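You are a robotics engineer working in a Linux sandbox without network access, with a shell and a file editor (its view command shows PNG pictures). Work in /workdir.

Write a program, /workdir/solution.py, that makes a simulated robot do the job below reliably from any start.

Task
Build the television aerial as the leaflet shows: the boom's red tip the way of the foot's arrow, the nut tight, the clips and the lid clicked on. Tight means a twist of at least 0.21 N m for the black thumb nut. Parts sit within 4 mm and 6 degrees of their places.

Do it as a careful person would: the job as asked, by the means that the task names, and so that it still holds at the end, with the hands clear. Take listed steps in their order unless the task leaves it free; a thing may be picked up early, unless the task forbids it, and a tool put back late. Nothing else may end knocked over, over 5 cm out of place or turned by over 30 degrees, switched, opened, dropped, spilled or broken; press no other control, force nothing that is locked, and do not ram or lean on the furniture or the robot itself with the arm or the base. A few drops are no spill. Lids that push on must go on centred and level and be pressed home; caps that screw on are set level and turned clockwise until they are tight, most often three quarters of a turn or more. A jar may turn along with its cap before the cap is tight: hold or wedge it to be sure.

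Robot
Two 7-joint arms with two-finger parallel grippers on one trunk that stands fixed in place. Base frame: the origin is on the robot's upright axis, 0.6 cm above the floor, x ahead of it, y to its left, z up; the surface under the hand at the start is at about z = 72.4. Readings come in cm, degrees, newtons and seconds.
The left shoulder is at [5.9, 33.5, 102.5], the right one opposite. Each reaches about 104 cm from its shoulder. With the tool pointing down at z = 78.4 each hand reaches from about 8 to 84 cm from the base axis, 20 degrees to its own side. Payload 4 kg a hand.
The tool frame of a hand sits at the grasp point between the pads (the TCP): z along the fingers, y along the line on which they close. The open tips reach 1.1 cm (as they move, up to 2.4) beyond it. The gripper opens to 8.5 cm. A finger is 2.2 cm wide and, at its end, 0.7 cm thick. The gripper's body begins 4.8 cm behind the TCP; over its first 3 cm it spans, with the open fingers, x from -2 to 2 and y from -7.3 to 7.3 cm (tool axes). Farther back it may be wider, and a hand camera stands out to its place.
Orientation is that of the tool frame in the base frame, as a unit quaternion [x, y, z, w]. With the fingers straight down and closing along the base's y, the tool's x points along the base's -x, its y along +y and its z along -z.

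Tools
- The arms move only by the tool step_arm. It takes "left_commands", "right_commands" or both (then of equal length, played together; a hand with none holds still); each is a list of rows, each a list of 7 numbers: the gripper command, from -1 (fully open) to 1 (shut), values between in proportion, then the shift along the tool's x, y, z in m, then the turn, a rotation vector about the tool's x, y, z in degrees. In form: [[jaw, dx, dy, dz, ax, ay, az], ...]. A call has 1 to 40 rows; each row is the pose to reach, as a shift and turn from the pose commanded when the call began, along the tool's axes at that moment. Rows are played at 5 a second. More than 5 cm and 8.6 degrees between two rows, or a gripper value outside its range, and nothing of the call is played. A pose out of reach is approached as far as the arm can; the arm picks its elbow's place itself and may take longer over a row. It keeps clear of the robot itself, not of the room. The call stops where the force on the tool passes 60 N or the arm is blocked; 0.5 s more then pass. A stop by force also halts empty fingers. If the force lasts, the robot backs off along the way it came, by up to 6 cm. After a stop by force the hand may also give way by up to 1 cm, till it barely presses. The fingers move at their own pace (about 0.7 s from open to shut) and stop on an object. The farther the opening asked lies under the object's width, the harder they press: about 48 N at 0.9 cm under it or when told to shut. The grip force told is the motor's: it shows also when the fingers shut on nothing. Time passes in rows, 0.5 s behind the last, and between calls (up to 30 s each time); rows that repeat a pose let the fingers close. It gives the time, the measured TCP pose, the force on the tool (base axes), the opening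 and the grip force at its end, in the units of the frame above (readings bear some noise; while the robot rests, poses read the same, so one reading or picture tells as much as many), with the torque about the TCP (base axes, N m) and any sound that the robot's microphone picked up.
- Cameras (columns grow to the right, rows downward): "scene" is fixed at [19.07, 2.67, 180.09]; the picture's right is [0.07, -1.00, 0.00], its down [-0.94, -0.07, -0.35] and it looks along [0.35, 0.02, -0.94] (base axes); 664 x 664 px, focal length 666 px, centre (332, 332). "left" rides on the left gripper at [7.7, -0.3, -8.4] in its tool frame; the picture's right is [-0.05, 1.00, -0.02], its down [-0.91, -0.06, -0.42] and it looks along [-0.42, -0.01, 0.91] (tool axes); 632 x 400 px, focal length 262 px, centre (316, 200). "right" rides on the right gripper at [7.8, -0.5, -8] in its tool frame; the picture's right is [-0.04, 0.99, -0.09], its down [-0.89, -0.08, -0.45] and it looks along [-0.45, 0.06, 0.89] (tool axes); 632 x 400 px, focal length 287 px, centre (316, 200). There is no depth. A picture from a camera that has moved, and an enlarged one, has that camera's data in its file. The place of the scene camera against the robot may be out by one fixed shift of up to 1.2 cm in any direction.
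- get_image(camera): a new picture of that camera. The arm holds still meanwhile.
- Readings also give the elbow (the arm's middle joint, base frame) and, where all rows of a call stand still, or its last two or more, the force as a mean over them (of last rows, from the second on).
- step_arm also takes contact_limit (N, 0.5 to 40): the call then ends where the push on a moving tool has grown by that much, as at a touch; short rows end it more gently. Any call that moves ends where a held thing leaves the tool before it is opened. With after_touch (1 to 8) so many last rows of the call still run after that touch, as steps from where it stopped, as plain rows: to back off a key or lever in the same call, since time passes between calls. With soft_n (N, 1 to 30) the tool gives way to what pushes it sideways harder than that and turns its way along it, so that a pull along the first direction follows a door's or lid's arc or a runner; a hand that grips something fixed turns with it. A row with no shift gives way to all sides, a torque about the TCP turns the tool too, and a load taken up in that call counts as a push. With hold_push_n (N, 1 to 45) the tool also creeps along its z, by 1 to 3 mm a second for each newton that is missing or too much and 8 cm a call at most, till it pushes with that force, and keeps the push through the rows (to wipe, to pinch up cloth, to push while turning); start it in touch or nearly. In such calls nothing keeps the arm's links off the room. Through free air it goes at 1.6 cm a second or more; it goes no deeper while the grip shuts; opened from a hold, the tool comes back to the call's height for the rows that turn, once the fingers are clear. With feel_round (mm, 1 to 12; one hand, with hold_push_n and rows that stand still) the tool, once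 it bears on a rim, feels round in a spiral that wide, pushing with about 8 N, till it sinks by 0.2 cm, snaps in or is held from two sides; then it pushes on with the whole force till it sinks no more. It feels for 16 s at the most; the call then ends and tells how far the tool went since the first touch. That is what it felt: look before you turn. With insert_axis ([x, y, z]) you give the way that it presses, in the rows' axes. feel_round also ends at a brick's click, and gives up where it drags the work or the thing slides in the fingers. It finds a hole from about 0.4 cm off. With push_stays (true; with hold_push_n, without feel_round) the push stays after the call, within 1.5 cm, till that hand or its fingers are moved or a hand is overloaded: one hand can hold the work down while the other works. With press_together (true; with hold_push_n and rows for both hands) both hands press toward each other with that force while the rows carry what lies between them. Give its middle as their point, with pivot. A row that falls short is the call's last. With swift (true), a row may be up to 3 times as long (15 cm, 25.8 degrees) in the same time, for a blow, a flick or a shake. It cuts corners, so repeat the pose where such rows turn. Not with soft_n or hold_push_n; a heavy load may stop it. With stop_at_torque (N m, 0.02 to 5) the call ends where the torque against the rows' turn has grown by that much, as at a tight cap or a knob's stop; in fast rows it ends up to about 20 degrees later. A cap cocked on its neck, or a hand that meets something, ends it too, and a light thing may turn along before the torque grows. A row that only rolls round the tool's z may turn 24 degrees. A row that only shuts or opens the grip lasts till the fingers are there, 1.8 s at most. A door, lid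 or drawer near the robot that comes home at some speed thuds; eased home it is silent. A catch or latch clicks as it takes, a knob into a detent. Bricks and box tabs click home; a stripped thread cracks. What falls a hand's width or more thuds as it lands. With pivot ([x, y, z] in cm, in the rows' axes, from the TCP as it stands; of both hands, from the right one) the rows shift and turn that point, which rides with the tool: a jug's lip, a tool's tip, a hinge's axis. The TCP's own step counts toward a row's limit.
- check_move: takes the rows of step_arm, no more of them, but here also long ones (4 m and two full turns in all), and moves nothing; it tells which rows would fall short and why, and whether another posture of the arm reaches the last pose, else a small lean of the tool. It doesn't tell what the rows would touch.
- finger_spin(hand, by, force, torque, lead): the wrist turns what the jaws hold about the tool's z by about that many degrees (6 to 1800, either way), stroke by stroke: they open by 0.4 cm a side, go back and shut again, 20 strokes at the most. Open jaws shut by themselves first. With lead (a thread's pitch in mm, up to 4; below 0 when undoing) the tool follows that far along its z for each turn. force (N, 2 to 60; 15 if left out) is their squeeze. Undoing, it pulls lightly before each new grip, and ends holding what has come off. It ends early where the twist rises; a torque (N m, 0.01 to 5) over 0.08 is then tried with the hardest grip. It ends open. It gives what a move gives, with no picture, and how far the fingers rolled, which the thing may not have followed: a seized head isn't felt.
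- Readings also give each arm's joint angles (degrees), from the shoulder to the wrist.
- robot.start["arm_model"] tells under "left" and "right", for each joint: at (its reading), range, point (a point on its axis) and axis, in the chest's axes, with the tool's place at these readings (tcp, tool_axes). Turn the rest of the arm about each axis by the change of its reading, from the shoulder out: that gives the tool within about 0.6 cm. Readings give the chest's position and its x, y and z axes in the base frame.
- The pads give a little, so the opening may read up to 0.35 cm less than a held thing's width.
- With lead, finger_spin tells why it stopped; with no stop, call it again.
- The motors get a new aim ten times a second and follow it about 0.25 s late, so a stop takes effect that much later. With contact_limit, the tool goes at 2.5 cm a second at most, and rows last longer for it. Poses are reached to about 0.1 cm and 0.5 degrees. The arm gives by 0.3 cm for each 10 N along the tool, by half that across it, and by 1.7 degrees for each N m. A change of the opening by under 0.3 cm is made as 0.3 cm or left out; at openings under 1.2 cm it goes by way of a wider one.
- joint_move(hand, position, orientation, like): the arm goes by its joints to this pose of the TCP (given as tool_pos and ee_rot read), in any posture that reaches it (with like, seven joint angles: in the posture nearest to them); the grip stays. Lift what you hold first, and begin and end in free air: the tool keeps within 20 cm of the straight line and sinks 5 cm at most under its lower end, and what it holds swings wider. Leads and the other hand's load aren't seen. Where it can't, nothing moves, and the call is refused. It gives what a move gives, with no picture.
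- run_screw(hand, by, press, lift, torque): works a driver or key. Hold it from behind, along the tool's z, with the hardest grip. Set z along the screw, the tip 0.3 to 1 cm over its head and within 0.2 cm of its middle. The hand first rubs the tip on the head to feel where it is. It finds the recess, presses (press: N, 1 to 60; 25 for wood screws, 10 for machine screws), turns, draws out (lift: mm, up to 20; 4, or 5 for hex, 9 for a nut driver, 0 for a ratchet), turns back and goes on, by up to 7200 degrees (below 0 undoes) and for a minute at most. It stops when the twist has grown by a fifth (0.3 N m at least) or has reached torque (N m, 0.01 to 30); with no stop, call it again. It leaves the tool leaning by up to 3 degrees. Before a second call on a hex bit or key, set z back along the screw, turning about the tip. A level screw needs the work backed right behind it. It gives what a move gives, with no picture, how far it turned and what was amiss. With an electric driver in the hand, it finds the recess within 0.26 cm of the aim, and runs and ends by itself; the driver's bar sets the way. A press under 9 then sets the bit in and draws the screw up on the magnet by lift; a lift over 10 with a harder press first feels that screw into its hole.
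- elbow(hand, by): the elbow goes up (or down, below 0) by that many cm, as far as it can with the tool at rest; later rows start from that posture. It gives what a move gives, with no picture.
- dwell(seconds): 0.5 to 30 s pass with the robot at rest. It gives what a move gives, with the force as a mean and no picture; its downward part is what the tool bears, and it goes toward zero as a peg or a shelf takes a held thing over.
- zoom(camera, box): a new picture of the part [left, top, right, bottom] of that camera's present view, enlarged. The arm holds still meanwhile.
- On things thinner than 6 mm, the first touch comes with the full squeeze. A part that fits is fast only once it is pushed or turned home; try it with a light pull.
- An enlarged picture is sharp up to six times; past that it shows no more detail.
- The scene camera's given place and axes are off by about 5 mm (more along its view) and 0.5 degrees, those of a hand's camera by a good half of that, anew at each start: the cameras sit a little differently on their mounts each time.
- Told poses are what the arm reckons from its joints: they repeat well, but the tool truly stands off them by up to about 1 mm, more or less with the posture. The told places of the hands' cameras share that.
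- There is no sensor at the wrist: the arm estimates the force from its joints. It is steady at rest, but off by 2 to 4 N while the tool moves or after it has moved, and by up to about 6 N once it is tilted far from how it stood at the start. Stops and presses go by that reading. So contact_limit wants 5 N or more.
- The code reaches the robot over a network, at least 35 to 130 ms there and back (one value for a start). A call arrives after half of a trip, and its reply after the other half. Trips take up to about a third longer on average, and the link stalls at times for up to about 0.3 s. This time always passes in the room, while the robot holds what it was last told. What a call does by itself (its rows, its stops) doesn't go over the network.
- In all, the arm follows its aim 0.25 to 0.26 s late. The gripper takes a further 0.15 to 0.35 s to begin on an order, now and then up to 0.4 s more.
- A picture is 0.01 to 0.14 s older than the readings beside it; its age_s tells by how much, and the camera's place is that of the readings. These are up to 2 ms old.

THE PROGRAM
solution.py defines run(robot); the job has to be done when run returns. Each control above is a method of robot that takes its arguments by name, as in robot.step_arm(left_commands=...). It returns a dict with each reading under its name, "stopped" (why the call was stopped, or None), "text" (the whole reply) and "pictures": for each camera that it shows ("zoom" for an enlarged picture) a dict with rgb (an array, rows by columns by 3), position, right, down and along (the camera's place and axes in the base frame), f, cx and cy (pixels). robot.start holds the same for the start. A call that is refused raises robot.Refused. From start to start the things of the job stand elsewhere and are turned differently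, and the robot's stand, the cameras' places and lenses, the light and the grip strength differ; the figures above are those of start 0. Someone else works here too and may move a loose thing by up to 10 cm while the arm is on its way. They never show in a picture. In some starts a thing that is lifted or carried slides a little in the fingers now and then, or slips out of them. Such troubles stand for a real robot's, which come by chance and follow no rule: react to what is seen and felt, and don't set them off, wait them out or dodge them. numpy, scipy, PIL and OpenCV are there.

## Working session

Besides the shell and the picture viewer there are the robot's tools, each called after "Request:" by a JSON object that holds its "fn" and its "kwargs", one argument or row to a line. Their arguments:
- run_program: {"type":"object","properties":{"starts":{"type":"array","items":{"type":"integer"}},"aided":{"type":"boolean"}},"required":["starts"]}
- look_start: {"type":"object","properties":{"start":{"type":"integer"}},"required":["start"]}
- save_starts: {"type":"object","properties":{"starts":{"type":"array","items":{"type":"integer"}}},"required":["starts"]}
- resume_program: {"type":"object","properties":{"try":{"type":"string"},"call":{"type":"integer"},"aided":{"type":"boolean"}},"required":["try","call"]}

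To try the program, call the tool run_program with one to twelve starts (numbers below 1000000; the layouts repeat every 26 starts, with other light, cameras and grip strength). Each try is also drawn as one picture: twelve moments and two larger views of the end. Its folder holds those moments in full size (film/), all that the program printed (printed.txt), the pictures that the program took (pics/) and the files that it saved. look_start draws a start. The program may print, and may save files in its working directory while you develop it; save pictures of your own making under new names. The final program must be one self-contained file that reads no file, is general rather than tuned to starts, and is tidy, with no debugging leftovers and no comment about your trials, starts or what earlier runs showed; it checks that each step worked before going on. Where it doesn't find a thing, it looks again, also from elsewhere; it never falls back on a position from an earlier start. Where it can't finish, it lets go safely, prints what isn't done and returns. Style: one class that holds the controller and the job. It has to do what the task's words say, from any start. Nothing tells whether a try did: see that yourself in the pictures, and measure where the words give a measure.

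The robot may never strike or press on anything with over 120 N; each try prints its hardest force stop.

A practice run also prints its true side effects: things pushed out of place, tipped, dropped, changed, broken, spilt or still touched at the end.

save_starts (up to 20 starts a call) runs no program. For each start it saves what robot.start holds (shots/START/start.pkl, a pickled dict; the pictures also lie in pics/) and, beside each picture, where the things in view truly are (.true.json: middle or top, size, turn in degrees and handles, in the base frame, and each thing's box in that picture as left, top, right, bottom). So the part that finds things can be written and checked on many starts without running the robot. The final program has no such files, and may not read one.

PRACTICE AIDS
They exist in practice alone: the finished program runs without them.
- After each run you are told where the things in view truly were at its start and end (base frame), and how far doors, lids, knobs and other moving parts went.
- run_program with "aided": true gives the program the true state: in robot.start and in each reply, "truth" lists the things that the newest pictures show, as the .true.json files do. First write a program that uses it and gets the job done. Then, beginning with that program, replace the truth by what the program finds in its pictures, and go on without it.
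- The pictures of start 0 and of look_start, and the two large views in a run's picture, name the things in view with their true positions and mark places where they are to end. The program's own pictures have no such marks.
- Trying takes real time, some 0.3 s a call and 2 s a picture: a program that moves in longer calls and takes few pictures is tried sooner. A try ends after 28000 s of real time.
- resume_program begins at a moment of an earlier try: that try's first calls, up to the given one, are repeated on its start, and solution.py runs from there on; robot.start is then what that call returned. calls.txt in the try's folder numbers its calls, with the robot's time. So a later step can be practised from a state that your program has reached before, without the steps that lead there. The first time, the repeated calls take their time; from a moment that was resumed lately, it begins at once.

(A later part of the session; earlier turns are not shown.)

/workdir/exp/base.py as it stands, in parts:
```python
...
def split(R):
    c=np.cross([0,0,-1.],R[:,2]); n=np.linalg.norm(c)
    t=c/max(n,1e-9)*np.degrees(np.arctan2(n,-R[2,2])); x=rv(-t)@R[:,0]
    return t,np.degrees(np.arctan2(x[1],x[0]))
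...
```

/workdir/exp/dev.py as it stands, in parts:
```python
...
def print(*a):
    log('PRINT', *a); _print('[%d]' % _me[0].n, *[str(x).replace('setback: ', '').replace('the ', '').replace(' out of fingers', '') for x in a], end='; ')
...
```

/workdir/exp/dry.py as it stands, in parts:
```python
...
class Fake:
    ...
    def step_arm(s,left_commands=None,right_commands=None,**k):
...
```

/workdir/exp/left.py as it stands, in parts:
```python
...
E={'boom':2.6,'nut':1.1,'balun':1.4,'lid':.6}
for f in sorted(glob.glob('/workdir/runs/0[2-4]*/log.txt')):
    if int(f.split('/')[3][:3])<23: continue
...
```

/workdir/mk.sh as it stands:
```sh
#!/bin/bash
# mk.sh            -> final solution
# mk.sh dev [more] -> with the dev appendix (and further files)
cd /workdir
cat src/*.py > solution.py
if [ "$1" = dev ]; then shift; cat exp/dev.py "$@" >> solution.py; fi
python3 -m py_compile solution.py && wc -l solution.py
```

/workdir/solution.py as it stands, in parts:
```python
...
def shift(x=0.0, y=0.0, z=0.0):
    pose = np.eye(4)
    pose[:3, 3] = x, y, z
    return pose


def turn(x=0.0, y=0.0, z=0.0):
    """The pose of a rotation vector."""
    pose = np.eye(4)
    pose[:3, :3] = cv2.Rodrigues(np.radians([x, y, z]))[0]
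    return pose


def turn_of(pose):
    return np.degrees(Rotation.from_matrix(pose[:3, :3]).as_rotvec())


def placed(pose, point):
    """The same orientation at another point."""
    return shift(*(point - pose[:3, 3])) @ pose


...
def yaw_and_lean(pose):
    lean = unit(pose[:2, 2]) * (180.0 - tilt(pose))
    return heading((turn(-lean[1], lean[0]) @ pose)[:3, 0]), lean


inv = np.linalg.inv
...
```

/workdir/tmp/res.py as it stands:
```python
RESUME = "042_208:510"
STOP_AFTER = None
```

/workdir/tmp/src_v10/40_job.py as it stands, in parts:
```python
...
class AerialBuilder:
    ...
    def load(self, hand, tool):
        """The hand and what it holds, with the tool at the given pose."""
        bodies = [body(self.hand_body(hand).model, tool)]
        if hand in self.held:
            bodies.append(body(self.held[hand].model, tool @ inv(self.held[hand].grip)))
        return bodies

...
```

```bash
cd /workdir && cat > exp/sheet.py <<'EOF'
"""sheet.py run from to : the close zooms of a plain run"""
import sys,glob,cv2,numpy as np,json,os
d='/workdir/runs/'+sys.argv[1].replace('_','_start')+'/pics/'
ids={int(os.path.basename(f).split('_')[0]):f for f in glob.glob(d+'*.png')}
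Z=[i for i in sorted(ids) if 'zoom' in ids[i] and 'zoom' not in ids.get(i-1,'zoom') and 'zoom' not in ids.get(i+1,'') and int(sys.argv[2])<=i<=int(sys.argv[3])]
print(Z); ims=[]
for i in Z:
    im=cv2.resize(cv2.imread(ids[i]),(253,160),interpolation=cv2.INTER_AREA); cv2.putText(im,str(i),(3,15),0,.55,(0,255,255),2); ims.append(im)
ims+=[ims[0]*0]*(-len(ims)%5)
cv2.imwrite('/workdir/tmp/a.png',np.vstack([np.hstack(ims[k:k+5]) for k in range(0,len(ims),5)]))
EOF
python3 exp/sheet.py 044_211 270 900
```

```text
[273, 285, 292, 313, 319, 349, 357, 364, 367, 377, 383, 387, 395, 403, 409, 415, 429, 434, 437, 446, 453, 459, 465, 478, 488, 494, 500, 506, 519, 528, 534, 540, 546, 560, 565, 569, 578, 585, 589, 597, 604, 753, 761, 772, 779, 786, 793, 799, 805, 812]
```

```bash
cd /workdir && python3 exp/sheet.py 044_211 310 490
```

```text
[313, 319, 349, 357, 364, 367, 377, 383, 387, 395, 403, 409, 415, 429, 434, 437, 446, 453, 459, 465, 478, 488]
```

View /workdir/tmp/a.png

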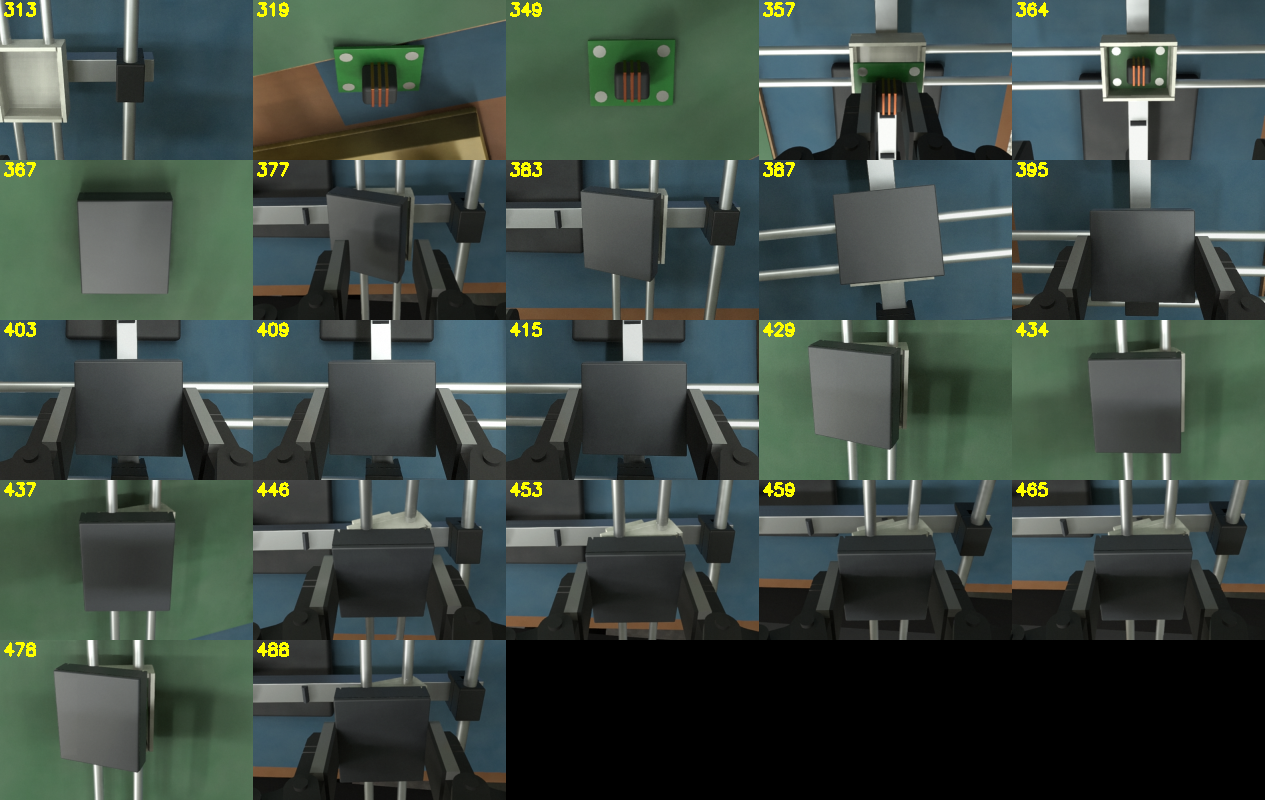

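```bash
cd /workdir && printf 'STOP_AFTER = 9\nTRIES = 3\n' > tmp/res.py && ./mk.sh dev tmp/res.py && for i in 364 367 377 383 387 395; do python3 -c "
import json,glob;j=json.load(open(glob.glob('runs/044_start211/pics/${i}_zoom*.json')[0]));print($i,{k:v for k,v in j.items() if 'time' in k or 'call' in k or k=='position'})"; done; awk '$1>=335 && $1<=380' runs/044_start211/calls.txt | tr '\n' ';'
```

```text
1981 solution.py
364 {'position': [36.5, -17.56, 98.95]}
367 {'position': [66.78, 28.81, 91.4]}
377 {'position': [43.81, -8.87, 94.97]}
383 {'position': [43.5, -8.82, 99.75]}
387 {'position': [35.35, -2.89, 99.42]}
395 {'position': [35.04, -3.64, 95.71]}
335 662.2 s step_arm;336 663.9 s joint_move;337 671.2 s joint_move;338 672.2 s joint_move;339 672.3 s get_image;340 672.4 s zoom;341 673.0 s step_arm;342 674.5 s step_arm;343 679.1 s joint_move;344 682.3 s joint_move;345 682.4 s get_image;346 682.4 s zoom;347 684.2 s step_arm;348 690.0 s joint_move;349 690.0 s get_image;350 690.1 s zoom;351 691.7 s step_arm;352 695.7 s step_arm;353 697.8 s step_arm;354 700.5 s step_arm;355 702.4 s joint_move;356 702.5 s get_image;357 702.5 s zoom;358 704.3 s step_arm;359 706.2 s step_arm;360 707.6 s step_arm;361 708.7 s joint_move;362 710.8 s joint_move;363 711.9 s joint_move;364 711.9 s get_image;365 712.0 s zoom;366 712.9 s step_arm;367 714.8 s step_arm;368 716.2 s step_arm;369 717.0 s joint_move;370 717.1 s get_image;371 717.2 s zoom;372 718.1 s step_arm;373 719.9 s step_arm;374 721.2 s step_arm;375 722.1 s joint_move;376 722.2 s get_image;377 722.2 s zoom;378 723.2 s step_arm;379 724.9 s step_arm;380 726.2 s step_arm;
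```

Request:
{"fn": "run_program", "kwargs": {
  "starts": [211],
  "aided": true
}}

```text
start 211: the program ran to its end; ended at 743 s after 399 calls; force stops 0; side effects: none; picture: runs/045_start211/film.png
truly, at the start (base frame, cm): aerial foot middle [66.3, 17.9, 77.4], turned 136.0 degrees; aerial boom middle [50.7, 9.7, 74.5], turned 94.0 degrees; green balun board middle [56.3, 52.3, 74.0], turned -104.0 degrees; black thumb nut middle [57.8, -7.2, 74.4], turned -148.0 degrees; long reflector rod middle [59.7, 46.9, 74.3], turned -74.0 degrees; folded dipole loop middle [59.6, 41.7, 75.2], turned 94.0 degrees; grey dipole lid middle [64.1, 36.2, 74.2], turned -160.0 degrees; blue director rod middle [55.4, -18.6, 75.0], turned -120.0 degrees; blue director rod middle [69.5, -32.0, 73.7], turned -105.0 degrees; yellow director rod middle [68.7, -12.4, 75.0], turned 82.0 degrees; yellow director rod middle [51.2, -31.7, 74.1], turned -86.0 degrees; orange director rod middle [58.2, -14.9, 75.0], turned 86.0 degrees; orange director rod middle [72.1, -19.1, 75.0], turned 50.0 degrees; green work board middle [61.9, 10.9, 73.2], turned -86.0 degrees; red valve middle [55.0, 58.5, 77.0], turned -106.0 degrees; tall glass valve middle [61.2, 58.9, 78.7], turned -116.0 degrees
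truly, at the end (base frame, cm): aerial foot middle [35.0, 2.5, 76.7], turned 92.0 degrees; aerial boom middle [35.0, 2.8, 79.0], turned 94.0 degrees; black thumb nut middle [35.0, 2.5, 80.3], turned 99.0 degrees; long reflector rod middle [36.1, -15.1, 80.0], turned 94.0 degrees; folded dipole loop middle [35.8, -9.6, 80.1], turned 94.0 degrees; grey dipole lid middle [35.8, -9.6, 81.9], turned -86.0 degrees; blue director rod middle [55.4, -18.6, 75.0], turned -120.0 degrees; blue director rod middle [69.5, -32.0, 73.7], turned -106.0 degrees; yellow director rod middle [68.7, -12.4, 75.0], turned 82.0 degrees; yellow director rod middle [51.2, -31.9, 74.0], turned -86.0 degrees; orange director rod middle [58.2, -14.9, 75.0], turned 86.0 degrees; orange director rod middle [72.1, -19.1, 75.0], turned 50.0 degrees; green work board middle [62.0, 10.9, 73.2], turned -86.0 degrees
[292] balun slipped; [339] lid slipped; end: stage 10 calls 399 t 743.2 cpu 63 MB 430
```

```bash
cd /workdir && cat src/10_geom.py > tmp/head.py && cat > tmp/x1.py <<'EOF'
def run(robot):
    r=robot.start
    h='right' if 3<r['right_width']<6 else 'left'
    def show(r,look=False):
        print(np.round(r[h+'_tool_pos'],2),r[h+'_contact_force'],r[h+'_width'],r.get('heard') or '')
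        if look:
            for t in robot.get_image(camera=h)['truth']:
                if 'dipole' in t['name'] or 'balun' in t['name']: print('  ',t['name'][:12],t['centre'],t['yaw'],t['tilt'])
    print(h); show(r,True)
    for k in range(12):
        r=robot.step_arm(**{h+'_commands':[[1,0,0,-.001,0,0,0]]*3}); show(r,k%4==3)
EOF
cat tmp/head.py tmp/x1.py > solution.py
```

```text
(no output)
```

Request:
{"fn": "resume_program", "kwargs": {
  "try": "044_start211",
  "call": 353,
  "aided": true
}}

```text
start 211: the program ran to its end; ended at 712 s after 16 calls; force stops 0; side effects: ae lid is still touched; picture: runs/046_start211/film.png
truly, at the start (base frame, cm): aerial foot middle [66.3, 17.9, 77.4], turned 136.0 degrees; aerial boom middle [50.7, 9.7, 74.5], turned 94.0 degrees; green balun board middle [56.3, 52.3, 74.0], turned -104.0 degrees; black thumb nut middle [57.8, -7.2, 74.4], turned -148.0 degrees; long reflector rod middle [59.7, 46.9, 74.3], turned -74.0 degrees; folded dipole loop middle [59.6, 41.7, 75.2], turned 94.0 degrees; grey dipole lid middle [64.1, 36.2, 74.2], turned -160.0 degrees; blue director rod middle [55.4, -18.6, 75.0], turned -120.0 degrees; blue director rod middle [69.5, -32.0, 73.7], turned -105.0 degrees; yellow director rod middle [68.7, -12.4, 75.0], turned 82.0 degrees; yellow director rod middle [51.2, -31.7, 74.1], turned -86.0 degrees; orange director rod middle [58.2, -14.9, 75.0], turned 86.0 degrees; orange director rod middle [72.1, -19.1, 75.0], turned 50.0 degrees; green work board middle [61.9, 10.9, 73.2], turned -86.0 degrees; red valve middle [55.0, 58.5, 77.0], turned -106.0 degrees; tall glass valve middle [61.2, 58.9, 78.7], turned -116.0 degrees
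truly, at the end (base frame, cm): aerial foot middle [34.9, 2.4, 77.1], turned 93.0 degrees; aerial boom middle [34.9, 2.8, 79.4], turned 94.0 degrees; green balun board middle [35.8, -9.5, 82.3], turned -86.0 degrees; black thumb nut middle [34.9, 2.5, 80.7], turned 100.0 degrees; long reflector rod middle [36.2, -15.0, 81.3], turned 93.0 degrees; folded dipole loop middle [35.8, -9.6, 81.2], turned 94.0 degrees; grey dipole lid middle [35.7, -8.7, 83.0], turned -86.0 degrees; blue director rod middle [55.4, -18.6, 75.0], turned -120.0 degrees; blue director rod middle [69.5, -32.0, 73.7], turned -106.0 degrees; yellow director rod middle [68.7, -12.4, 75.0], turned 82.0 degrees; yellow director rod middle [51.2, -31.8, 74.0], turned -86.0 degrees; orange director rod middle [58.2, -14.9, 75.0], turned 86.0 degrees; orange director rod middle [72.1, -19.1, 75.0], turned 50.0 degrees; red valve middle [55.0, 58.5, 77.0], turned -106.0 degrees; green work board middle [62.0, 10.9, 73.2], turned -86.0 degrees; black metal valve middle [50.1, 63.8, 76.2], turned 1.0 degrees
right
[35.75 -8.69 83.88] [-0.3, -0.3, -0.1] 5.01 
   green balun  [35.8, -9.5, 81.3] -86.0 0
   folded dipol [35.8, -9.5, 80.1] 94.0 0
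   grey dipole  [35.7, -8.7, 82.0] -86.0 23
[35.75 -8.69 83.88] [-0.6, -0.1, -0.1] 5.01 
[35.74 -8.7  83.88] [-0.6, -0.1, -3.2] 5.01 
[35.78 -8.67 83.97] [-1.2, 0.3, -6.2] 5.01 
[35.78 -8.68 84.1 ] [-0.5, -0.4, -4.9] 5.01 
   green balun  [35.8, -9.5, 81.5] -86.0 1
   folded dipol [35.8, -9.5, 80.3] 94.0 1
   grey dipole  [35.7, -8.7, 82.2] -86.0 23
[35.78 -8.67 84.15] [-0.5, 0.3, -5.3] 5.01 
[35.78 -8.69 84.3 ] [-0.4, -0.5, -5.5] 5.01 
[35.78 -8.67 84.35] [-0.4, 0.1, -5.8] 5.01 
[35.78 -8.68 84.51] [-0.6, -1.2, -6.3] 5.01 
   green balun  [35.8, -9.5, 81.9] -86.0 2
   folded dipol [35.8, -9.6, 80.7] 94.0 2
   grey dipole  [35.7, -8.7, 82.6] -86.0 23
[35.78 -8.68 84.59] [-0.3, -0.4, -6.7] 5.01 
[35.77 -8.69 84.71] [-0.1, -1.5, -7.2] 5.01 
[35.76 -8.67 84.75] [-0.2, -0.7, -7.4] 5.01 
[35.79 -8.69 84.89] [-0.3, -1.9, -6.3] 5.01 
   green balun  [35.8, -9.5, 82.3] -86.0 3
   folded dipol [35.8, -9.6, 81.2] 94.0 3
   grey dipole  [35.7, -8.7, 83.0] -86.0 23
```

```bash
cd /workdir && cat > tmp/x1.py <<'EOF'
def run(robot):
    r=robot.start; h='right'
    def show(r,look=False):
        print(np.round(r[h+'_tool_pos'],1),r[h+'_contact_force'],r[h+'_torque'],r.get('heard') or '',end=' ')
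        if look:
            for t in robot.get_image(camera=h)['truth']:
                if 'dipole' in t['name']: print(t['name'][0],t['centre'],t['yaw'],t['tilt'],end=' ')
        print()
    T0=shift(*r[h+'_tool_pos']); T0[:3,:3]=Rotation.from_quat(r[h+'_ee_rot']).as_matrix(); print(yaw_and_lean(T0))
    C=shift(35.7,-8.7,82.0)@turn(z=94); cur=T0
    for dx,dz,a in [(-.2,0,0),(-.4,0,0),(-.6,0,-2),(-.7,0,-6),(-.8,0,-10),(-.8,0,-14),(-.8,0,-18),(-.8,0,-23),(-.8,-.3,-23)]:
        G=C@shift(dx,0,dz)@turn(y=a)@inv(C)@T0; s=inv(cur)@G; cur=G
        r=robot.step_arm(**{h+'_commands':[[1,*(s[:3,3]/100).tolist(),*turn_of(s).tolist()]]*3}); show(r,True)
EOF
cat tmp/head.py tmp/x1.py > solution.py
```

```text
(no output)
```

Request:
{"fn": "resume_program", "kwargs": {
  "try": "044_start211",
  "call": 353,
  "aided": true
}}

```text
start 211: the program ran to its end; ended at 709 s after 18 calls; force stops 0; side effects: ae lid is still touched; picture: runs/047_start211/film.png
truly, at the start (base frame, cm): aerial foot middle [66.3, 17.9, 77.4], turned 136.0 degrees; aerial boom middle [50.7, 9.7, 74.5], turned 94.0 degrees; green balun board middle [56.3, 52.3, 74.0], turned -104.0 degrees; black thumb nut middle [57.8, -7.2, 74.4], turned -148.0 degrees; long reflector rod middle [59.7, 46.9, 74.3], turned -74.0 degrees; folded dipole loop middle [59.6, 41.7, 75.2], turned 94.0 degrees; grey dipole lid middle [64.1, 36.2, 74.2], turned -160.0 degrees; blue director rod middle [55.4, -18.6, 75.0], turned -120.0 degrees; blue director rod middle [69.5, -32.0, 73.7], turned -105.0 degrees; yellow director rod middle [68.7, -12.4, 75.0], turned 82.0 degrees; yellow director rod middle [51.2, -31.7, 74.1], turned -86.0 degrees; orange director rod middle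 [58.2, -14.9, 75.0], turned 86.0 degrees; orange director rod middle [72.1, -19.1, 75.0], turned 50.0 degrees; green work board middle [61.9, 10.9, 73.2], turned -86.0 degrees; red valve middle [55.0, 58.5, 77.0], turned -106.0 degrees; tall glass valve middle [61.2, 58.9, 78.7], turned -116.0 degrees
truly, at the end (base frame, cm): aerial foot middle [35.0, 2.5, 76.7], turned 93.0 degrees; aerial boom middle [34.9, 2.8, 79.0], turned 95.0 degrees; black thumb nut middle [35.0, 2.5, 80.4], turned 100.0 degrees; long reflector rod middle [36.4, -15.1, 79.9], turned 94.0 degrees; folded dipole loop middle [35.9, -9.7, 80.3], turned 94.0 degrees; grey dipole lid middle [35.9, -9.4, 82.2], turned -86.0 degrees; blue director rod middle [55.4, -18.6, 75.0], turned -120.0 degrees; blue director rod middle [69.5, -32.0, 73.7], turned -106.0 degrees; yellow director rod middle [68.7, -12.4, 75.0], turned 82.0 degrees; yellow director rod middle [51.2, -31.8, 74.0], turned -86.0 degrees; orange director rod middle [58.2, -14.9, 75.0], turned 86.0 degrees; orange director rod middle [72.1, -19.1, 75.0], turned 50.0 degrees; red valve middle [55.0, 58.5, 77.0], turned -106.0 degrees; green work board middle [62.0, 10.9, 73.2], turned -86.0 degrees; black metal valve middle [50.1, 63.8, 76.2], turned 1.0 degrees; tall glass valve middle [61.2, 58.9, 78.7], turned -116.0 degrees
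(np.float64(92.43085650089141), array([-2.09899383, -0.36865856]))
[35.8 -8.9 83.9] [-0.2, 0.1, -0.4] [0.07, -0.08, 0.06]  f [35.8, -9.7, 80.1] 94.0 0 g [35.8, -8.9, 82.0] -86.0 23 
[35.8 -9.  83.9] [-0.4, -0.1, -0.4] [0.13, -0.04, 0.04]  f [35.8, -9.9, 80.1] 94.0 0 g [35.7, -9.1, 82.0] -86.0 23 
[35.8 -9.4 83.9] [-1.5, -1.5, -0.2] [-0.05, -0.24, 0.05]  f [35.8, -10.1, 80.1] 94.0 0 g [35.8, -9.3, 82.0] -86.0 21 
[35.9 -9.5 84. ] [0.1, -0.6, 2.6] [-0.01, -0.02, -0.08] pop f [35.9, -10.0, 80.2] 94.0 2 g [35.8, -9.3, 82.1] -87.0 17 
[36.  -9.8 84. ] [0.6, -0.7, 4.0] [0.03, 0.03, 0.03]  f [35.9, -10.0, 80.2] 94.0 6 g [35.9, -9.4, 82.1] -86.0 13 
[36.  -9.9 84.1] [0.0, -1.4, 4.6] [0.1, -0.07, 0.04]  f [35.9, -9.9, 80.3] 94.0 9 g [35.9, -9.5, 82.2] -86.0 9 
[ 36.  -10.   84.1] [0.4, -2.0, 6.4] [-0.1, -0.02, -0.16]  f [35.9, -9.8, 80.3] 94.0 12 g [35.9, -9.5, 82.3] -86.0 5 
[ 36.  -10.2  84.1] [-0.4, -0.4, 9.4] [-0.09, -0.14, -0.07]  f [35.9, -9.7, 80.4] 94.0 15 g [35.9, -9.5, 82.3] -86.0 1 
[ 36.  -10.2  84. ] [0.0, 0.2, 12.8] [-0.08, -0.09, -0.1]  f [35.9, -9.7, 80.3] 94.0 13 g [35.9, -9.4, 82.2] -86.0 1
```

```bash
cd /workdir && ./mk.sh && grep -oh "heard[^]]*" runs/0[2-4]*/log.txt | sed -E "s/'.*//" | sort | uniq -c | sort -rn | head; grep -l "pop" runs/*/log.txt
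```

```text
1838 solution.py
    687 heard: snap
     74 heard: thud
```

```bash
cd /workdir && cat > tmp/x1.py <<'EOF'
def run(robot):
    r=robot.start; h='right'
    def show(r):
        print(np.round(r[h+'_tool_pos'],1),r[h+'_contact_force'],r[h+'_width'],r[h+'_grasp_force'],r.get('heard') or '',end=' ')
        for t in robot.get_image(camera=h)['truth']:
            if 'dipole' in t['name']: print(t['name'][0],t['centre'],t['yaw'],t['tilt'],end=' ')
        print()
    T0=shift(*r[h+'_tool_pos']); T0[:3,:3]=Rotation.from_quat(r[h+'_ee_rot']).as_matrix(); print(yaw_and_lean(T0))
    G=placed(T0,np.array([35.8,-9.4,80.5+2.2])); s=inv(T0)@G
    r=robot.step_arm(right_commands=[[-1,*(s[:3,3]/100*u).tolist(),0,0,0] for u in np.linspace(.1,1,10)]); show(r)
    for j in (1,1,-1):
        r=robot.step_arm(right_commands=[[j,0,0,0,0,0,0]]*3); show(r)
EOF
cat tmp/head.py tmp/x1.py > solution.py
```

```text
(no output)
```

Request:
{"fn": "resume_program", "kwargs": {
  "try": "044_start211",
  "call": 346,
  "aided": true
}}

```text
start 211: the program ran to its end; ended at 694 s after 8 calls; force stops 0; side effects: the hand isn't clear of ae lid; picture: runs/048_start211/film.png
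truly, at the start (base frame, cm): aerial foot middle [66.3, 17.9, 77.4], turned 136.0 degrees; aerial boom middle [50.7, 9.7, 74.5], turned 94.0 degrees; green balun board middle [56.3, 52.3, 74.0], turned -104.0 degrees; black thumb nut middle [57.8, -7.2, 74.4], turned -148.0 degrees; long reflector rod middle [59.7, 46.9, 74.3], turned -74.0 degrees; folded dipole loop middle [59.6, 41.7, 75.2], turned 94.0 degrees; grey dipole lid middle [64.1, 36.2, 74.2], turned -160.0 degrees; blue director rod middle [55.4, -18.6, 75.0], turned -120.0 degrees; blue director rod middle [69.5, -32.0, 73.7], turned -105.0 degrees; yellow director rod middle [68.7, -12.4, 75.0], turned 82.0 degrees; yellow director rod middle [51.2, -31.7, 74.1], turned -86.0 degrees; orange director rod middle [58.2, -14.9, 75.0], turned 86.0 degrees; orange director rod middle [72.1, -19.1, 75.0], turned 50.0 degrees; green work board middle [61.9, 10.9, 73.2], turned -86.0 degrees; red valve middle [55.0, 58.5, 77.0], turned -106.0 degrees; tall glass valve middle [61.2, 58.9, 78.7], turned -116.0 degrees
truly, at the end (base frame, cm): aerial foot middle [34.9, 2.1, 76.7], turned 93.0 degrees; aerial boom middle [34.9, 2.4, 79.0], turned 94.0 degrees; green balun board middle [35.8, -10.0, 81.3], turned -86.0 degrees; black thumb nut middle [34.9, 2.1, 80.3], turned 100.0 degrees; long reflector rod middle [36.2, -15.4, 80.0], turned 94.0 degrees; folded dipole loop middle [35.8, -10.0, 80.1], turned 94.0 degrees; grey dipole lid middle [35.8, -9.2, 82.0], turned -86.0 degrees; blue director rod middle [55.4, -18.6, 75.0], turned -120.0 degrees; blue director rod middle [69.5, -32.0, 73.7], turned -106.0 degrees; yellow director rod middle [68.7, -12.4, 75.0], turned 82.0 degrees; yellow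 director rod middle [51.2, -31.8, 74.0], turned -86.0 degrees; orange director rod middle [58.2, -14.9, 75.0], turned 86.0 degrees; orange director rod middle [72.1, -19.1, 75.0], turned 50.0 degrees; red valve middle [55.0, 58.5, 77.0], turned -106.0 degrees; green work board middle [62.0, 10.9, 73.2], turned -86.0 degrees; black metal valve middle [50.1, 63.8, 76.2], turned 1.0 degrees
(np.float64(3.8985082504283386), array([-0.11847287,  0.11067408]))
[35.8 -9.4 82.7] [-1.0, -0.1, 0.4] 8.52 0.0  f [35.7, -9.5, 80.1] 94.0 0 g [35.7, -8.7, 82.0] -86.0 23 
[35.8 -9.5 82.8] [-1.3, -1.5, 1.5] 4.95 44.8  f [35.8, -10.0, 80.1] 94.0 0 g [35.8, -9.2, 82.0] -86.0 21 
[35.8 -9.5 82.8] [-1.1, -1.7, 1.6] 4.95 44.6  f [35.8, -10.0, 80.1] 94.0 0 g [35.8, -9.2, 82.0] -86.0 21 
[35.8 -9.4 82.7] [-0.8, -0.7, 0.6] 8.52 0.0  f [35.8, -10.0, 80.1] 94.0 0 g [35.8, -9.2, 82.0] -86.0 21
```

```bash
cd /workdir && ./mk.sh && cmp solution.py runs/044_start211/solution.py && echo identical
```

```text
1838 solution.py
identical
```

Request:
{"fn": "run_program", "kwargs": {
  "starts": [218,219,220,221,222,223,224,225,226]
}}

```text
start 218: the program ran to its end; ended at 1261 s after 636 calls; force stops 0; side effects: none; picture: runs/049_start218/film.png
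truly, at the start (base frame, cm): aerial foot middle [69.9, 8.7, 78.4], turned -40.0 degrees; aerial boom middle [52.8, 6.1, 75.2], turned 93.0 degrees; green balun board middle [58.2, 29.7, 75.1], turned -2.0 degrees; black thumb nut middle [59.4, 21.7, 75.2], turned -161.0 degrees; long reflector rod middle [63.6, 45.9, 75.1], turned 75.0 degrees; folded dipole loop middle [62.6, 39.3, 76.0], turned -91.0 degrees; grey dipole lid middle [69.0, 31.5, 75.0], turned -145.0 degrees; blue director rod middle [57.2, -16.6, 75.8], turned 94.0 degrees; blue director rod middle [78.7, -29.5, 75.1], turned -110.0 degrees; yellow director rod middle [74.9, -15.9, 75.1], turned -159.0 degrees; yellow director rod middle [42.5, -15.2, 74.3], turned -111.0 degrees; orange director rod middle [56.1, -21.7, 75.8], turned 88.0 degrees; orange director rod middle [62.6, -34.1, 74.9], turned -88.0 degrees; green work board middle [63.5, 6.8, 73.9], turned -87.0 degrees; red valve middle [58.2, 54.8, 77.6], turned -107.0 degrees; tall glass valve middle [64.2, 55.0, 79.2], turned -117.0 degrees
truly, at the end (base frame, cm): aerial foot middle [36.9, 3.0, 77.7], turned 92.0 degrees; aerial boom middle [36.9, 3.3, 80.2], turned 93.0 degrees; black thumb nut middle [36.9, 3.0, 81.7], turned 40.0 degrees; long reflector rod middle [37.8, -16.1, 81.3], turned 93.0 degrees; folded dipole loop middle [37.5, -10.2, 81.4], turned -88.0 degrees; grey dipole lid middle [37.5, -10.2, 83.4], turned -88.0 degrees; blue director rod middle [37.3, -4.8, 81.3], turned 92.0 degrees; blue director rod middle [37.1, -0.5, 81.3], turned -87.0 degrees; yellow director rod middle [36.5, 12.1, 81.3], turned -87.0 degrees; yellow director rod middle [36.7, 7.6, 81.3], turned -88.0 degrees; orange director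 rod middle [36.3, 16.7, 81.3], turned 93.0 degrees; orange director rod middle [36.1, 21.2, 81.3], turned -87.0 degrees; red valve middle [58.2, 54.8, 77.6], turned -107.0 degrees; black metal valve middle [57.9, 60.6, 77.4], turned -47.0 degrees; tall glass valve middle [64.2, 55.0, 79.2], turned -117.0 degrees; white cartridge fuse middle [64.0, 60.9, 75.4], turned -87.0 degrees
setback: the fingers missed the dipole
setback: the dipole isn't where it was
the aerial is built

start 219: the program ran to its end; ended at 1176 s after 589 calls; force stops 0; side effects: none; picture: runs/049_start219/film.png
truly, at the start (base frame, cm): aerial foot middle [73.1, 18.0, 77.9], turned 163.0 degrees; aerial boom middle [56.1, 5.2, 74.6], turned 86.0 degrees; green balun board middle [63.4, 31.5, 74.4], turned 31.0 degrees; black thumb nut middle [68.9, -32.7, 74.5], turned 133.0 degrees; long reflector rod middle [77.8, 40.3, 75.2], turned -82.0 degrees; folded dipole loop middle [70.6, 34.2, 75.3], turned -85.0 degrees; grey dipole lid middle [61.9, 1.6, 74.3], turned -42.0 degrees; blue director rod middle [56.7, -25.5, 75.2], turned -105.0 degrees; blue director rod middle [71.9, -32.5, 75.2], turned -93.0 degrees; yellow director rod middle [77.8, -18.6, 74.4], turned -99.0 degrees; yellow director rod middle [56.5, -34.0, 74.4], turned 115.0 degrees; orange director rod middle [59.4, -21.6, 75.2], turned -107.0 degrees; orange director rod middle [74.9, -24.7, 75.2], turned -113.0 degrees; green work board middle [67.3, 4.8, 73.2], turned -94.0 degrees
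truly, at the end (base frame, cm): aerial foot middle [40.0, 2.9, 77.1], turned 87.0 degrees; aerial boom middle [40.1, 3.2, 79.7], turned 86.0 degrees; black thumb nut middle [40.0, 2.9, 81.2], turned -97.0 degrees; long reflector rod middle [38.7, -16.7, 80.8], turned -94.0 degrees; folded dipole loop middle [39.1, -10.6, 81.0], turned -94.0 degrees; grey dipole lid middle [39.1, -10.6, 83.0], turned -94.0 degrees; blue director rod middle [39.8, -0.7, 80.8], turned -94.0 degrees; blue director rod middle [39.5, -5.1, 80.8], turned -94.0 degrees; yellow director rod middle [40.4, 7.5, 80.8], turned -94.0 degrees; yellow director rod middle [40.7, 12.2, 80.8], turned -94.0 degrees; orange director rod middle [41.0, 16.8, 80.8], turned -93.0 degrees; orange director rod middle [41.3, 21.5, 80.8], turned -94.0 degrees; red valve middle [67.4, 53.1, 76.9], turned -114.0 degrees; black metal valve middle [67.7, 58.9, 76.7], turned -54.0 degrees; tall glass valve middle [73.3, 52.7, 78.5], turned -124.0 degrees; gold valve middle [68.1, 64.7, 76.9], turned -84.0 degrees
setback: the yellow has shifted in the fingers
the aerial is built

start 220: the program ran to its end; ended at 1059 s after 553 calls; force stops 0; side effects: none; picture: runs/049_start220/film.png
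truly, at the start (base frame, cm): aerial foot middle [71.3, -8.9, 77.5], turned 146.0 degrees; aerial boom middle [55.1, -7.5, 74.4], turned 85.0 degrees; green balun board middle [61.3, 7.9, 74.3], turned -60.0 degrees; black thumb nut middle [57.5, -24.2, 74.4], turned -106.0 degrees; long reflector rod middle [68.2, 31.8, 74.3], turned -59.0 degrees; folded dipole loop middle [69.7, 22.9, 75.1], turned -80.0 degrees; grey dipole lid middle [70.1, 15.1, 74.1], turned 114.0 degrees; blue director rod middle [72.3, -34.4, 75.0], turned -94.0 degrees; blue director rod middle [76.7, -39.7, 74.3], turned -109.0 degrees; yellow director rod middle [58.3, -37.5, 75.0], turned -107.0 degrees; yellow director rod middle [53.5, -42.6, 75.0], turned -93.0 degrees; orange director rod middle [58.6, -30.6, 75.0], turned -89.0 degrees; orange director rod middle [61.9, -50.0, 73.6], turned -147.0 degrees; green work board middle [66.5, -8.2, 73.1], turned -95.0 degrees; red valve middle [66.4, 38.9, 76.8], turned -115.0 degrees; tall glass valve middle [72.5, 38.4, 78.5], turned -125.0 degrees
truly, at the end (base frame, cm): aerial foot middle [39.9, 3.2, 76.8], turned 85.0 degrees; aerial boom middle [39.9, 3.5, 79.2], turned 85.0 degrees; black thumb nut middle [39.9, 3.2, 80.6], turned -92.0 degrees; long reflector rod middle [38.2, -15.4, 80.2], turned 85.0 degrees; folded dipole loop middle [38.7, -9.7, 80.4], turned -95.0 degrees; grey dipole lid middle [38.7, -9.7, 82.3], turned 85.0 degrees; blue director rod middle [39.2, -4.5, 80.2], turned -95.0 degrees; blue director rod middle [39.6, -0.2, 80.2], turned -95.0 degrees; yellow director rod middle [40.3, 7.6, 80.2], turned -95.0 degrees; yellow director rod middle [40.7, 12.0, 80.2], turned -95.0 degrees; orange director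 rod middle [41.1, 16.4, 80.2], turned -95.0 degrees; orange director rod middle [41.5, 20.8, 80.2], turned -95.0 degrees; red valve middle [66.4, 38.9, 76.8], turned -115.0 degrees; green work board middle [66.5, -8.2, 73.1], turned -95.0 degrees; black metal valve middle [66.9, 44.9, 76.6], turned -55.0 degrees; tall glass valve middle [72.5, 38.4, 78.5], turned -125.0 degrees
the aerial is built

start 221: the program ran to its end; ended at 1272 s after 633 calls; force stops 0; side effects: none; picture: runs/049_start221/film.png
truly, at the start (base frame, cm): aerial foot middle [71.5, 4.5, 77.9], turned 82.0 degrees; aerial boom middle [57.4, 2.3, 74.6], turned 85.0 degrees; green balun board middle [65.8, 25.0, 74.4], turned 95.0 degrees; black thumb nut middle [79.9, -23.2, 74.5], turned 98.0 degrees; long reflector rod middle [70.5, 39.0, 75.2], turned 82.0 degrees; folded dipole loop middle [71.1, 32.2, 75.3], turned -79.0 degrees; grey dipole lid middle [75.6, 25.5, 74.3], turned -173.0 degrees; blue director rod middle [58.5, -26.4, 75.2], turned 109.0 degrees; blue director rod middle [69.6, -39.4, 74.2], turned -91.0 degrees; yellow director rod middle [76.9, -32.9, 74.4], turned -84.0 degrees; yellow director rod middle [56.9, -33.2, 75.2], turned -58.0 degrees; orange director rod middle [43.2, -19.5, 73.7], turned -180.0 degrees; orange director rod middle [71.9, -23.5, 74.4], turned 5.0 degrees; green work board middle [68.6, 1.7, 73.2], turned -95.0 degrees
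truly, at the end (base frame, cm): aerial foot middle [41.2, 3.2, 77.1], turned 86.0 degrees; aerial boom middle [41.1, 3.4, 79.7], turned 86.0 degrees; black thumb nut middle [41.2, 3.2, 81.2], turned 75.0 degrees; long reflector rod middle [39.9, -16.4, 80.8], turned 87.0 degrees; folded dipole loop middle [40.3, -10.4, 80.9], turned -93.0 degrees; grey dipole lid middle [40.3, -10.4, 83.0], turned 87.0 degrees; blue director rod middle [40.6, -4.9, 80.8], turned 87.0 degrees; blue director rod middle [40.9, -0.5, 80.8], turned -93.0 degrees; yellow director rod middle [41.7, 12.4, 80.8], turned -93.0 degrees; yellow director rod middle [41.4, 7.7, 80.8], turned -93.0 degrees; orange director rod middle [42.0, 17.0, 80.8], turned 86.0 degrees; orange director rod middle [42.3, 21.7, 80.8], turned -93.0 degrees; red valve middle [69.1, 49.7, 77.1], turned -115.0 degrees; tall glass valve middle [75.4, 49.2, 78.8], turned -125.0 degrees; green work board middle [68.5, 1.7, 73.2], turned -94.0 degrees
setback: things next to the blue have been moved
the aerial is built

start 222: the program ran to its end; ended at 1251 s after 654 calls; force stops 0; side effects: none; picture: runs/049_start222/film.png
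truly, at the start (base frame, cm): aerial foot middle [67.3, -20.2, 78.6], turned -80.0 degrees; aerial boom middle [53.2, -11.4, 75.5], turned 85.0 degrees; green balun board middle [62.0, 4.8, 75.3], turned 71.0 degrees; black thumb nut middle [64.1, -51.1, 75.4], turned -10.0 degrees; long reflector rod middle [73.2, 24.5, 75.3], turned 74.0 degrees; folded dipole loop middle [66.6, 19.4, 76.2], turned -91.0 degrees; grey dipole lid middle [75.7, 8.4, 75.2], turned -8.0 degrees; blue director rod middle [52.5, -46.0, 75.3], turned 34.0 degrees; blue director rod middle [71.9, -45.9, 75.3], turned -83.0 degrees; yellow director rod middle [67.3, -37.4, 76.0], turned -105.0 degrees; yellow director rod middle [38.3, -30.7, 74.5], turned 141.0 degrees; orange director rod middle [53.7, -35.9, 76.0], turned 102.0 degrees; orange director rod middle [71.1, -43.5, 76.0], turned 78.0 degrees; green work board middle [64.5, -12.1, 74.1], turned -95.0 degrees
truly, at the end (base frame, cm): aerial foot middle [38.6, 3.0, 77.8], turned 85.0 degrees; aerial boom middle [38.7, 3.4, 80.3], turned 86.0 degrees; black thumb nut middle [38.6, 3.0, 81.7], turned 37.0 degrees; long reflector rod middle [37.4, -15.7, 81.3], turned 86.0 degrees; folded dipole loop middle [37.8, -9.9, 81.5], turned -94.0 degrees; grey dipole lid middle [37.8, -9.9, 83.4], turned -94.0 degrees; blue director rod middle [38.1, -4.7, 81.3], turned -94.0 degrees; blue director rod middle [38.4, -0.4, 81.3], turned -93.0 degrees; yellow director rod middle [39.2, 12.0, 81.3], turned -93.0 degrees; yellow director rod middle [38.9, 7.5, 81.3], turned -94.0 degrees; orange director rod middle [39.5, 16.4, 81.3], turned 87.0 degrees; orange director rod middle [39.8, 20.9, 81.3], turned -93.0 degrees; red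 valve middle [60.9, 35.0, 77.3], turned -141.0 degrees; green work board middle [64.5, -12.1, 74.1], turned -95.0 degrees; black metal valve middle [65.9, 41.9, 77.7], turned -55.0 degrees; gold valve middle [66.4, 48.0, 77.9], turned -85.0 degrees
setback: the orange slipped out of the fingers
the aerial is built

start 223: the program ran to its end; ended at 1112 s after 587 calls; force stops 0; side effects: none; picture: runs/049_start223/film.png
truly, at the start (base frame, cm): aerial foot middle [67.9, 16.5, 78.3], turned 78.0 degrees; aerial boom middle [50.9, 9.0, 75.4], turned 94.0 degrees; green balun board middle [55.1, 35.7, 75.2], turned 142.0 degrees; black thumb nut middle [74.5, -25.3, 75.3], turned -40.0 degrees; long reflector rod middle [58.9, 53.1, 74.8], turned 94.0 degrees; folded dipole loop middle [60.8, 40.9, 76.0], turned -140.0 degrees; grey dipole lid middle [57.5, 6.3, 75.1], turned -26.0 degrees; blue director rod middle [58.7, -16.9, 75.9], turned -105.0 degrees; blue director rod middle [72.1, -21.8, 75.9], turned -92.0 degrees; yellow director rod middle [65.5, -31.0, 74.5], turned 106.0 degrees; yellow director rod middle [55.4, -12.1, 75.9], turned 96.0 degrees; orange director rod middle [54.6, -22.8, 75.9], turned -88.0 degrees; orange director rod middle [74.6, -12.2, 75.2], turned 41.0 degrees; green work board middle [62.1, 12.2, 74.1], turned -86.0 degrees
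truly, at the end (base frame, cm): aerial foot middle [35.7, 2.9, 77.5], turned 94.0 degrees; aerial boom middle [35.7, 3.2, 79.8], turned 93.0 degrees; black thumb nut middle [35.7, 2.9, 81.1], turned 0.0 degrees; long reflector rod middle [36.8, -14.5, 80.8], turned 93.0 degrees; folded dipole loop middle [36.4, -9.1, 80.9], turned -86.0 degrees; grey dipole lid middle [36.4, -9.1, 82.7], turned 94.0 degrees; blue director rod middle [36.1, -4.2, 80.8], turned -86.0 degrees; blue director rod middle [35.9, -0.3, 80.8], turned -87.0 degrees; yellow director rod middle [35.2, 11.2, 80.8], turned -86.0 degrees; yellow director rod middle [35.4, 7.1, 80.8], turned 94.0 degrees; orange director rod middle [34.9, 15.3, 80.8], turned -86.0 degrees; orange director rod middle [34.7, 19.5, 80.8], turned -86.0 degrees; red valve middle [55.6, 59.9, 77.8], turned -106.0 degrees; tall glass valve middle [61.7, 60.3, 79.5], turned -116.0 degrees; black metal valve middle [55.2, 65.8, 77.6], turned -46.0 degrees; white cartridge fuse middle [61.3, 66.2, 75.6], turned -86.0 degrees
setback: things next to the blue have been moved
the aerial is built

start 224: the program ran to its end; ended at 1140 s after 592 calls; force stops 0; side effects: none; picture: runs/049_start224/film.png
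truly, at the start (base frame, cm): aerial foot middle [71.1, 4.0, 78.5], turned 170.0 degrees; aerial boom middle [58.2, -0.2, 75.6], turned 87.0 degrees; green balun board middle [68.9, 20.7, 75.4], turned -18.0 degrees; black thumb nut middle [62.3, -15.4, 75.6], turned 122.0 degrees; long reflector rod middle [71.6, 35.1, 76.1], turned 73.0 degrees; folded dipole loop middle [70.5, 28.4, 76.3], turned -102.0 degrees; grey dipole lid middle [75.3, 21.4, 75.3], turned 103.0 degrees; blue director rod middle [58.6, -23.9, 76.1], turned 84.0 degrees; blue director rod middle [62.7, -39.7, 75.5], turned -142.0 degrees; yellow director rod middle [58.1, -29.3, 76.1], turned -108.0 degrees; yellow director rod middle [77.1, -32.3, 75.5], turned 126.0 degrees; orange director rod middle [73.8, -23.7, 76.1], turned 177.0 degrees; orange director rod middle [78.4, -44.3, 74.8], turned -42.0 degrees; green work board middle [69.2, -0.4, 74.3], turned -93.0 degrees
truly, at the end (base frame, cm): aerial foot middle [42.0, 2.9, 77.7], turned 88.0 degrees; aerial boom middle [42.1, 3.1, 80.0], turned 88.0 degrees; black thumb nut middle [42.0, 2.9, 81.3], turned 5.0 degrees; long reflector rod middle [41.4, -14.5, 81.0], turned 88.0 degrees; folded dipole loop middle [41.6, -9.2, 81.1], turned -92.0 degrees; grey dipole lid middle [41.6, -9.2, 82.9], turned 88.0 degrees; blue director rod middle [41.8, -4.3, 81.0], turned 88.0 degrees; blue director rod middle [42.0, -0.4, 81.0], turned -92.0 degrees; yellow director rod middle [42.2, 7.0, 81.0], turned -92.0 degrees; yellow director rod middle [42.4, 11.1, 81.0], turned -92.0 degrees; orange director rod middle [42.5, 15.2, 81.0], turned 87.0 degrees; orange director rod middle [42.7, 19.4, 81.0], turned -92.0 degrees; red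 valve middle [68.6, 47.9, 77.9], turned -113.0 degrees; green work board middle [69.3, -0.4, 74.3], turned -93.0 degrees; tall glass valve middle [74.5, 47.6, 79.5], turned -123.0 degrees
the aerial is built

start 225: the program ran to its end; ended at 1176 s after 561 calls; force stops 0; side effects: none; picture: runs/049_start225/film.png
truly, at the start (base frame, cm): aerial foot middle [63.7, -9.9, 77.4], turned -60.0 degrees; aerial boom middle [51.8, -6.7, 74.3], turned 84.0 degrees; green balun board middle [66.3, 35.1, 73.8], turned -127.0 degrees; black thumb nut middle [73.1, -32.1, 74.2], turned 82.0 degrees; long reflector rod middle [68.4, 28.6, 74.8], turned -99.0 degrees; folded dipole loop middle [65.9, 21.9, 75.0], turned -109.0 degrees; grey dipole lid middle [60.6, 10.9, 74.0], turned -81.0 degrees; blue director rod middle [50.4, -33.3, 74.1], turned 81.0 degrees; blue director rod middle [68.1, -34.1, 74.8], turned -93.0 degrees; yellow director rod middle [71.5, -50.1, 73.4], turned -91.0 degrees; yellow director rod middle [52.9, -44.4, 74.1], turned -146.0 degrees; orange director rod middle [38.8, -23.8, 73.3], turned -64.0 degrees; orange director rod middle [67.6, -39.5, 74.8], turned -94.0 degrees; green work board middle [63.5, -6.0, 72.9], turned -96.0 degrees
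truly, at the end (base frame, cm): aerial foot middle [36.6, 3.5, 76.6], turned 83.0 degrees; aerial boom middle [36.6, 3.8, 79.0], turned 84.0 degrees; black thumb nut middle [36.6, 3.5, 80.4], turned -81.0 degrees; long reflector rod middle [34.8, -15.0, 80.0], turned -95.0 degrees; folded dipole loop middle [35.3, -9.3, 80.2], turned -96.0 degrees; grey dipole lid middle [35.3, -9.3, 82.1], turned -96.0 degrees; blue director rod middle [35.9, -4.1, 80.0], turned -96.0 degrees; blue director rod middle [36.3, 0.1, 80.0], turned -95.0 degrees; yellow director rod middle [37.5, 12.2, 80.0], turned -94.0 degrees; yellow director rod middle [37.0, 7.9, 80.0], turned -95.0 degrees; orange director rod middle [37.9, 16.6, 80.0], turned 85.0 degrees; orange director rod middle [38.3, 21.0, 80.0], turned -95.0 degrees; black metal valve middle [65.5, 48.1, 76.5], turned -56.0 degrees; green work board middle [63.5, -6.0, 72.9], turned -96.0 degrees; tall glass valve middle [71.1, 41.4, 78.4], turned -126.0 degrees; aerial leaflet middle [91.2, -11.6, 85.7], turned -96.0 degrees
the aerial is built

start 226: the program ran to its end; ended at 1330 s after 676 calls; force stops 0; side effects: none; picture: runs/049_start226/film.png
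truly, at the start (base frame, cm): aerial foot middle [71.4, 6.8, 76.7], turned -86.0 degrees; aerial boom middle [52.5, -1.5, 73.8], turned 86.0 degrees; green balun board middle [58.1, 14.3, 73.6], turned -23.0 degrees; black thumb nut middle [57.8, -17.5, 73.7], turned -5.0 degrees; long reflector rod middle [65.4, 33.7, 74.3], turned -103.0 degrees; folded dipole loop middle [65.4, 29.3, 74.4], turned -100.0 degrees; grey dipole lid middle [68.8, 19.4, 73.5], turned 83.0 degrees; blue director rod middle [54.4, -28.8, 74.3], turned -33.0 degrees; blue director rod middle [65.3, -37.8, 74.3], turned -71.0 degrees; yellow director rod middle [72.6, -30.0, 73.6], turned 43.0 degrees; yellow director rod middle [45.7, -19.3, 73.4], turned 168.0 degrees; orange director rod middle [43.1, -42.5, 72.8], turned 19.0 degrees; orange director rod middle [73.3, -44.6, 72.8], turned -54.0 degrees; green work board middle [63.2, -1.4, 72.5], turned -95.0 degrees
truly, at the end (base frame, cm): aerial foot middle [36.0, 2.9, 75.9], turned 85.0 degrees; aerial boom middle [36.0, 3.2, 78.1], turned 85.0 degrees; black thumb nut middle [36.0, 2.9, 79.5], turned -106.0 degrees; long reflector rod middle [34.4, -14.3, 79.1], turned -95.0 degrees; folded dipole loop middle [34.9, -9.0, 79.2], turned -95.0 degrees; grey dipole lid middle [34.9, -9.0, 81.0], turned 85.0 degrees; blue director rod middle [35.3, -4.2, 79.1], turned -95.0 degrees; blue director rod middle [35.7, -0.3, 79.1], turned -95.0 degrees; yellow director rod middle [36.7, 11.1, 79.1], turned -94.0 degrees; yellow director rod middle [36.3, 7.0, 79.1], turned -95.0 degrees; orange director rod middle [37.1, 15.2, 79.1], turned -94.0 degrees; orange director rod middle [37.4, 19.3, 79.1], turned -94.0 degrees; red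 valve middle [63.7, 46.8, 76.2], turned -115.0 degrees; black metal valve middle [64.2, 52.6, 76.0], turned -55.0 degrees; tall glass valve middle [69.8, 46.3, 77.8], turned -125.0 degrees; green work board middle [63.2, -1.4, 72.5], turned -94.0 degrees
setback: the dipole slipped out of the fingers
setback: no way to grip the orange
setback: no room for the fingers at the orange
the aerial is built
```

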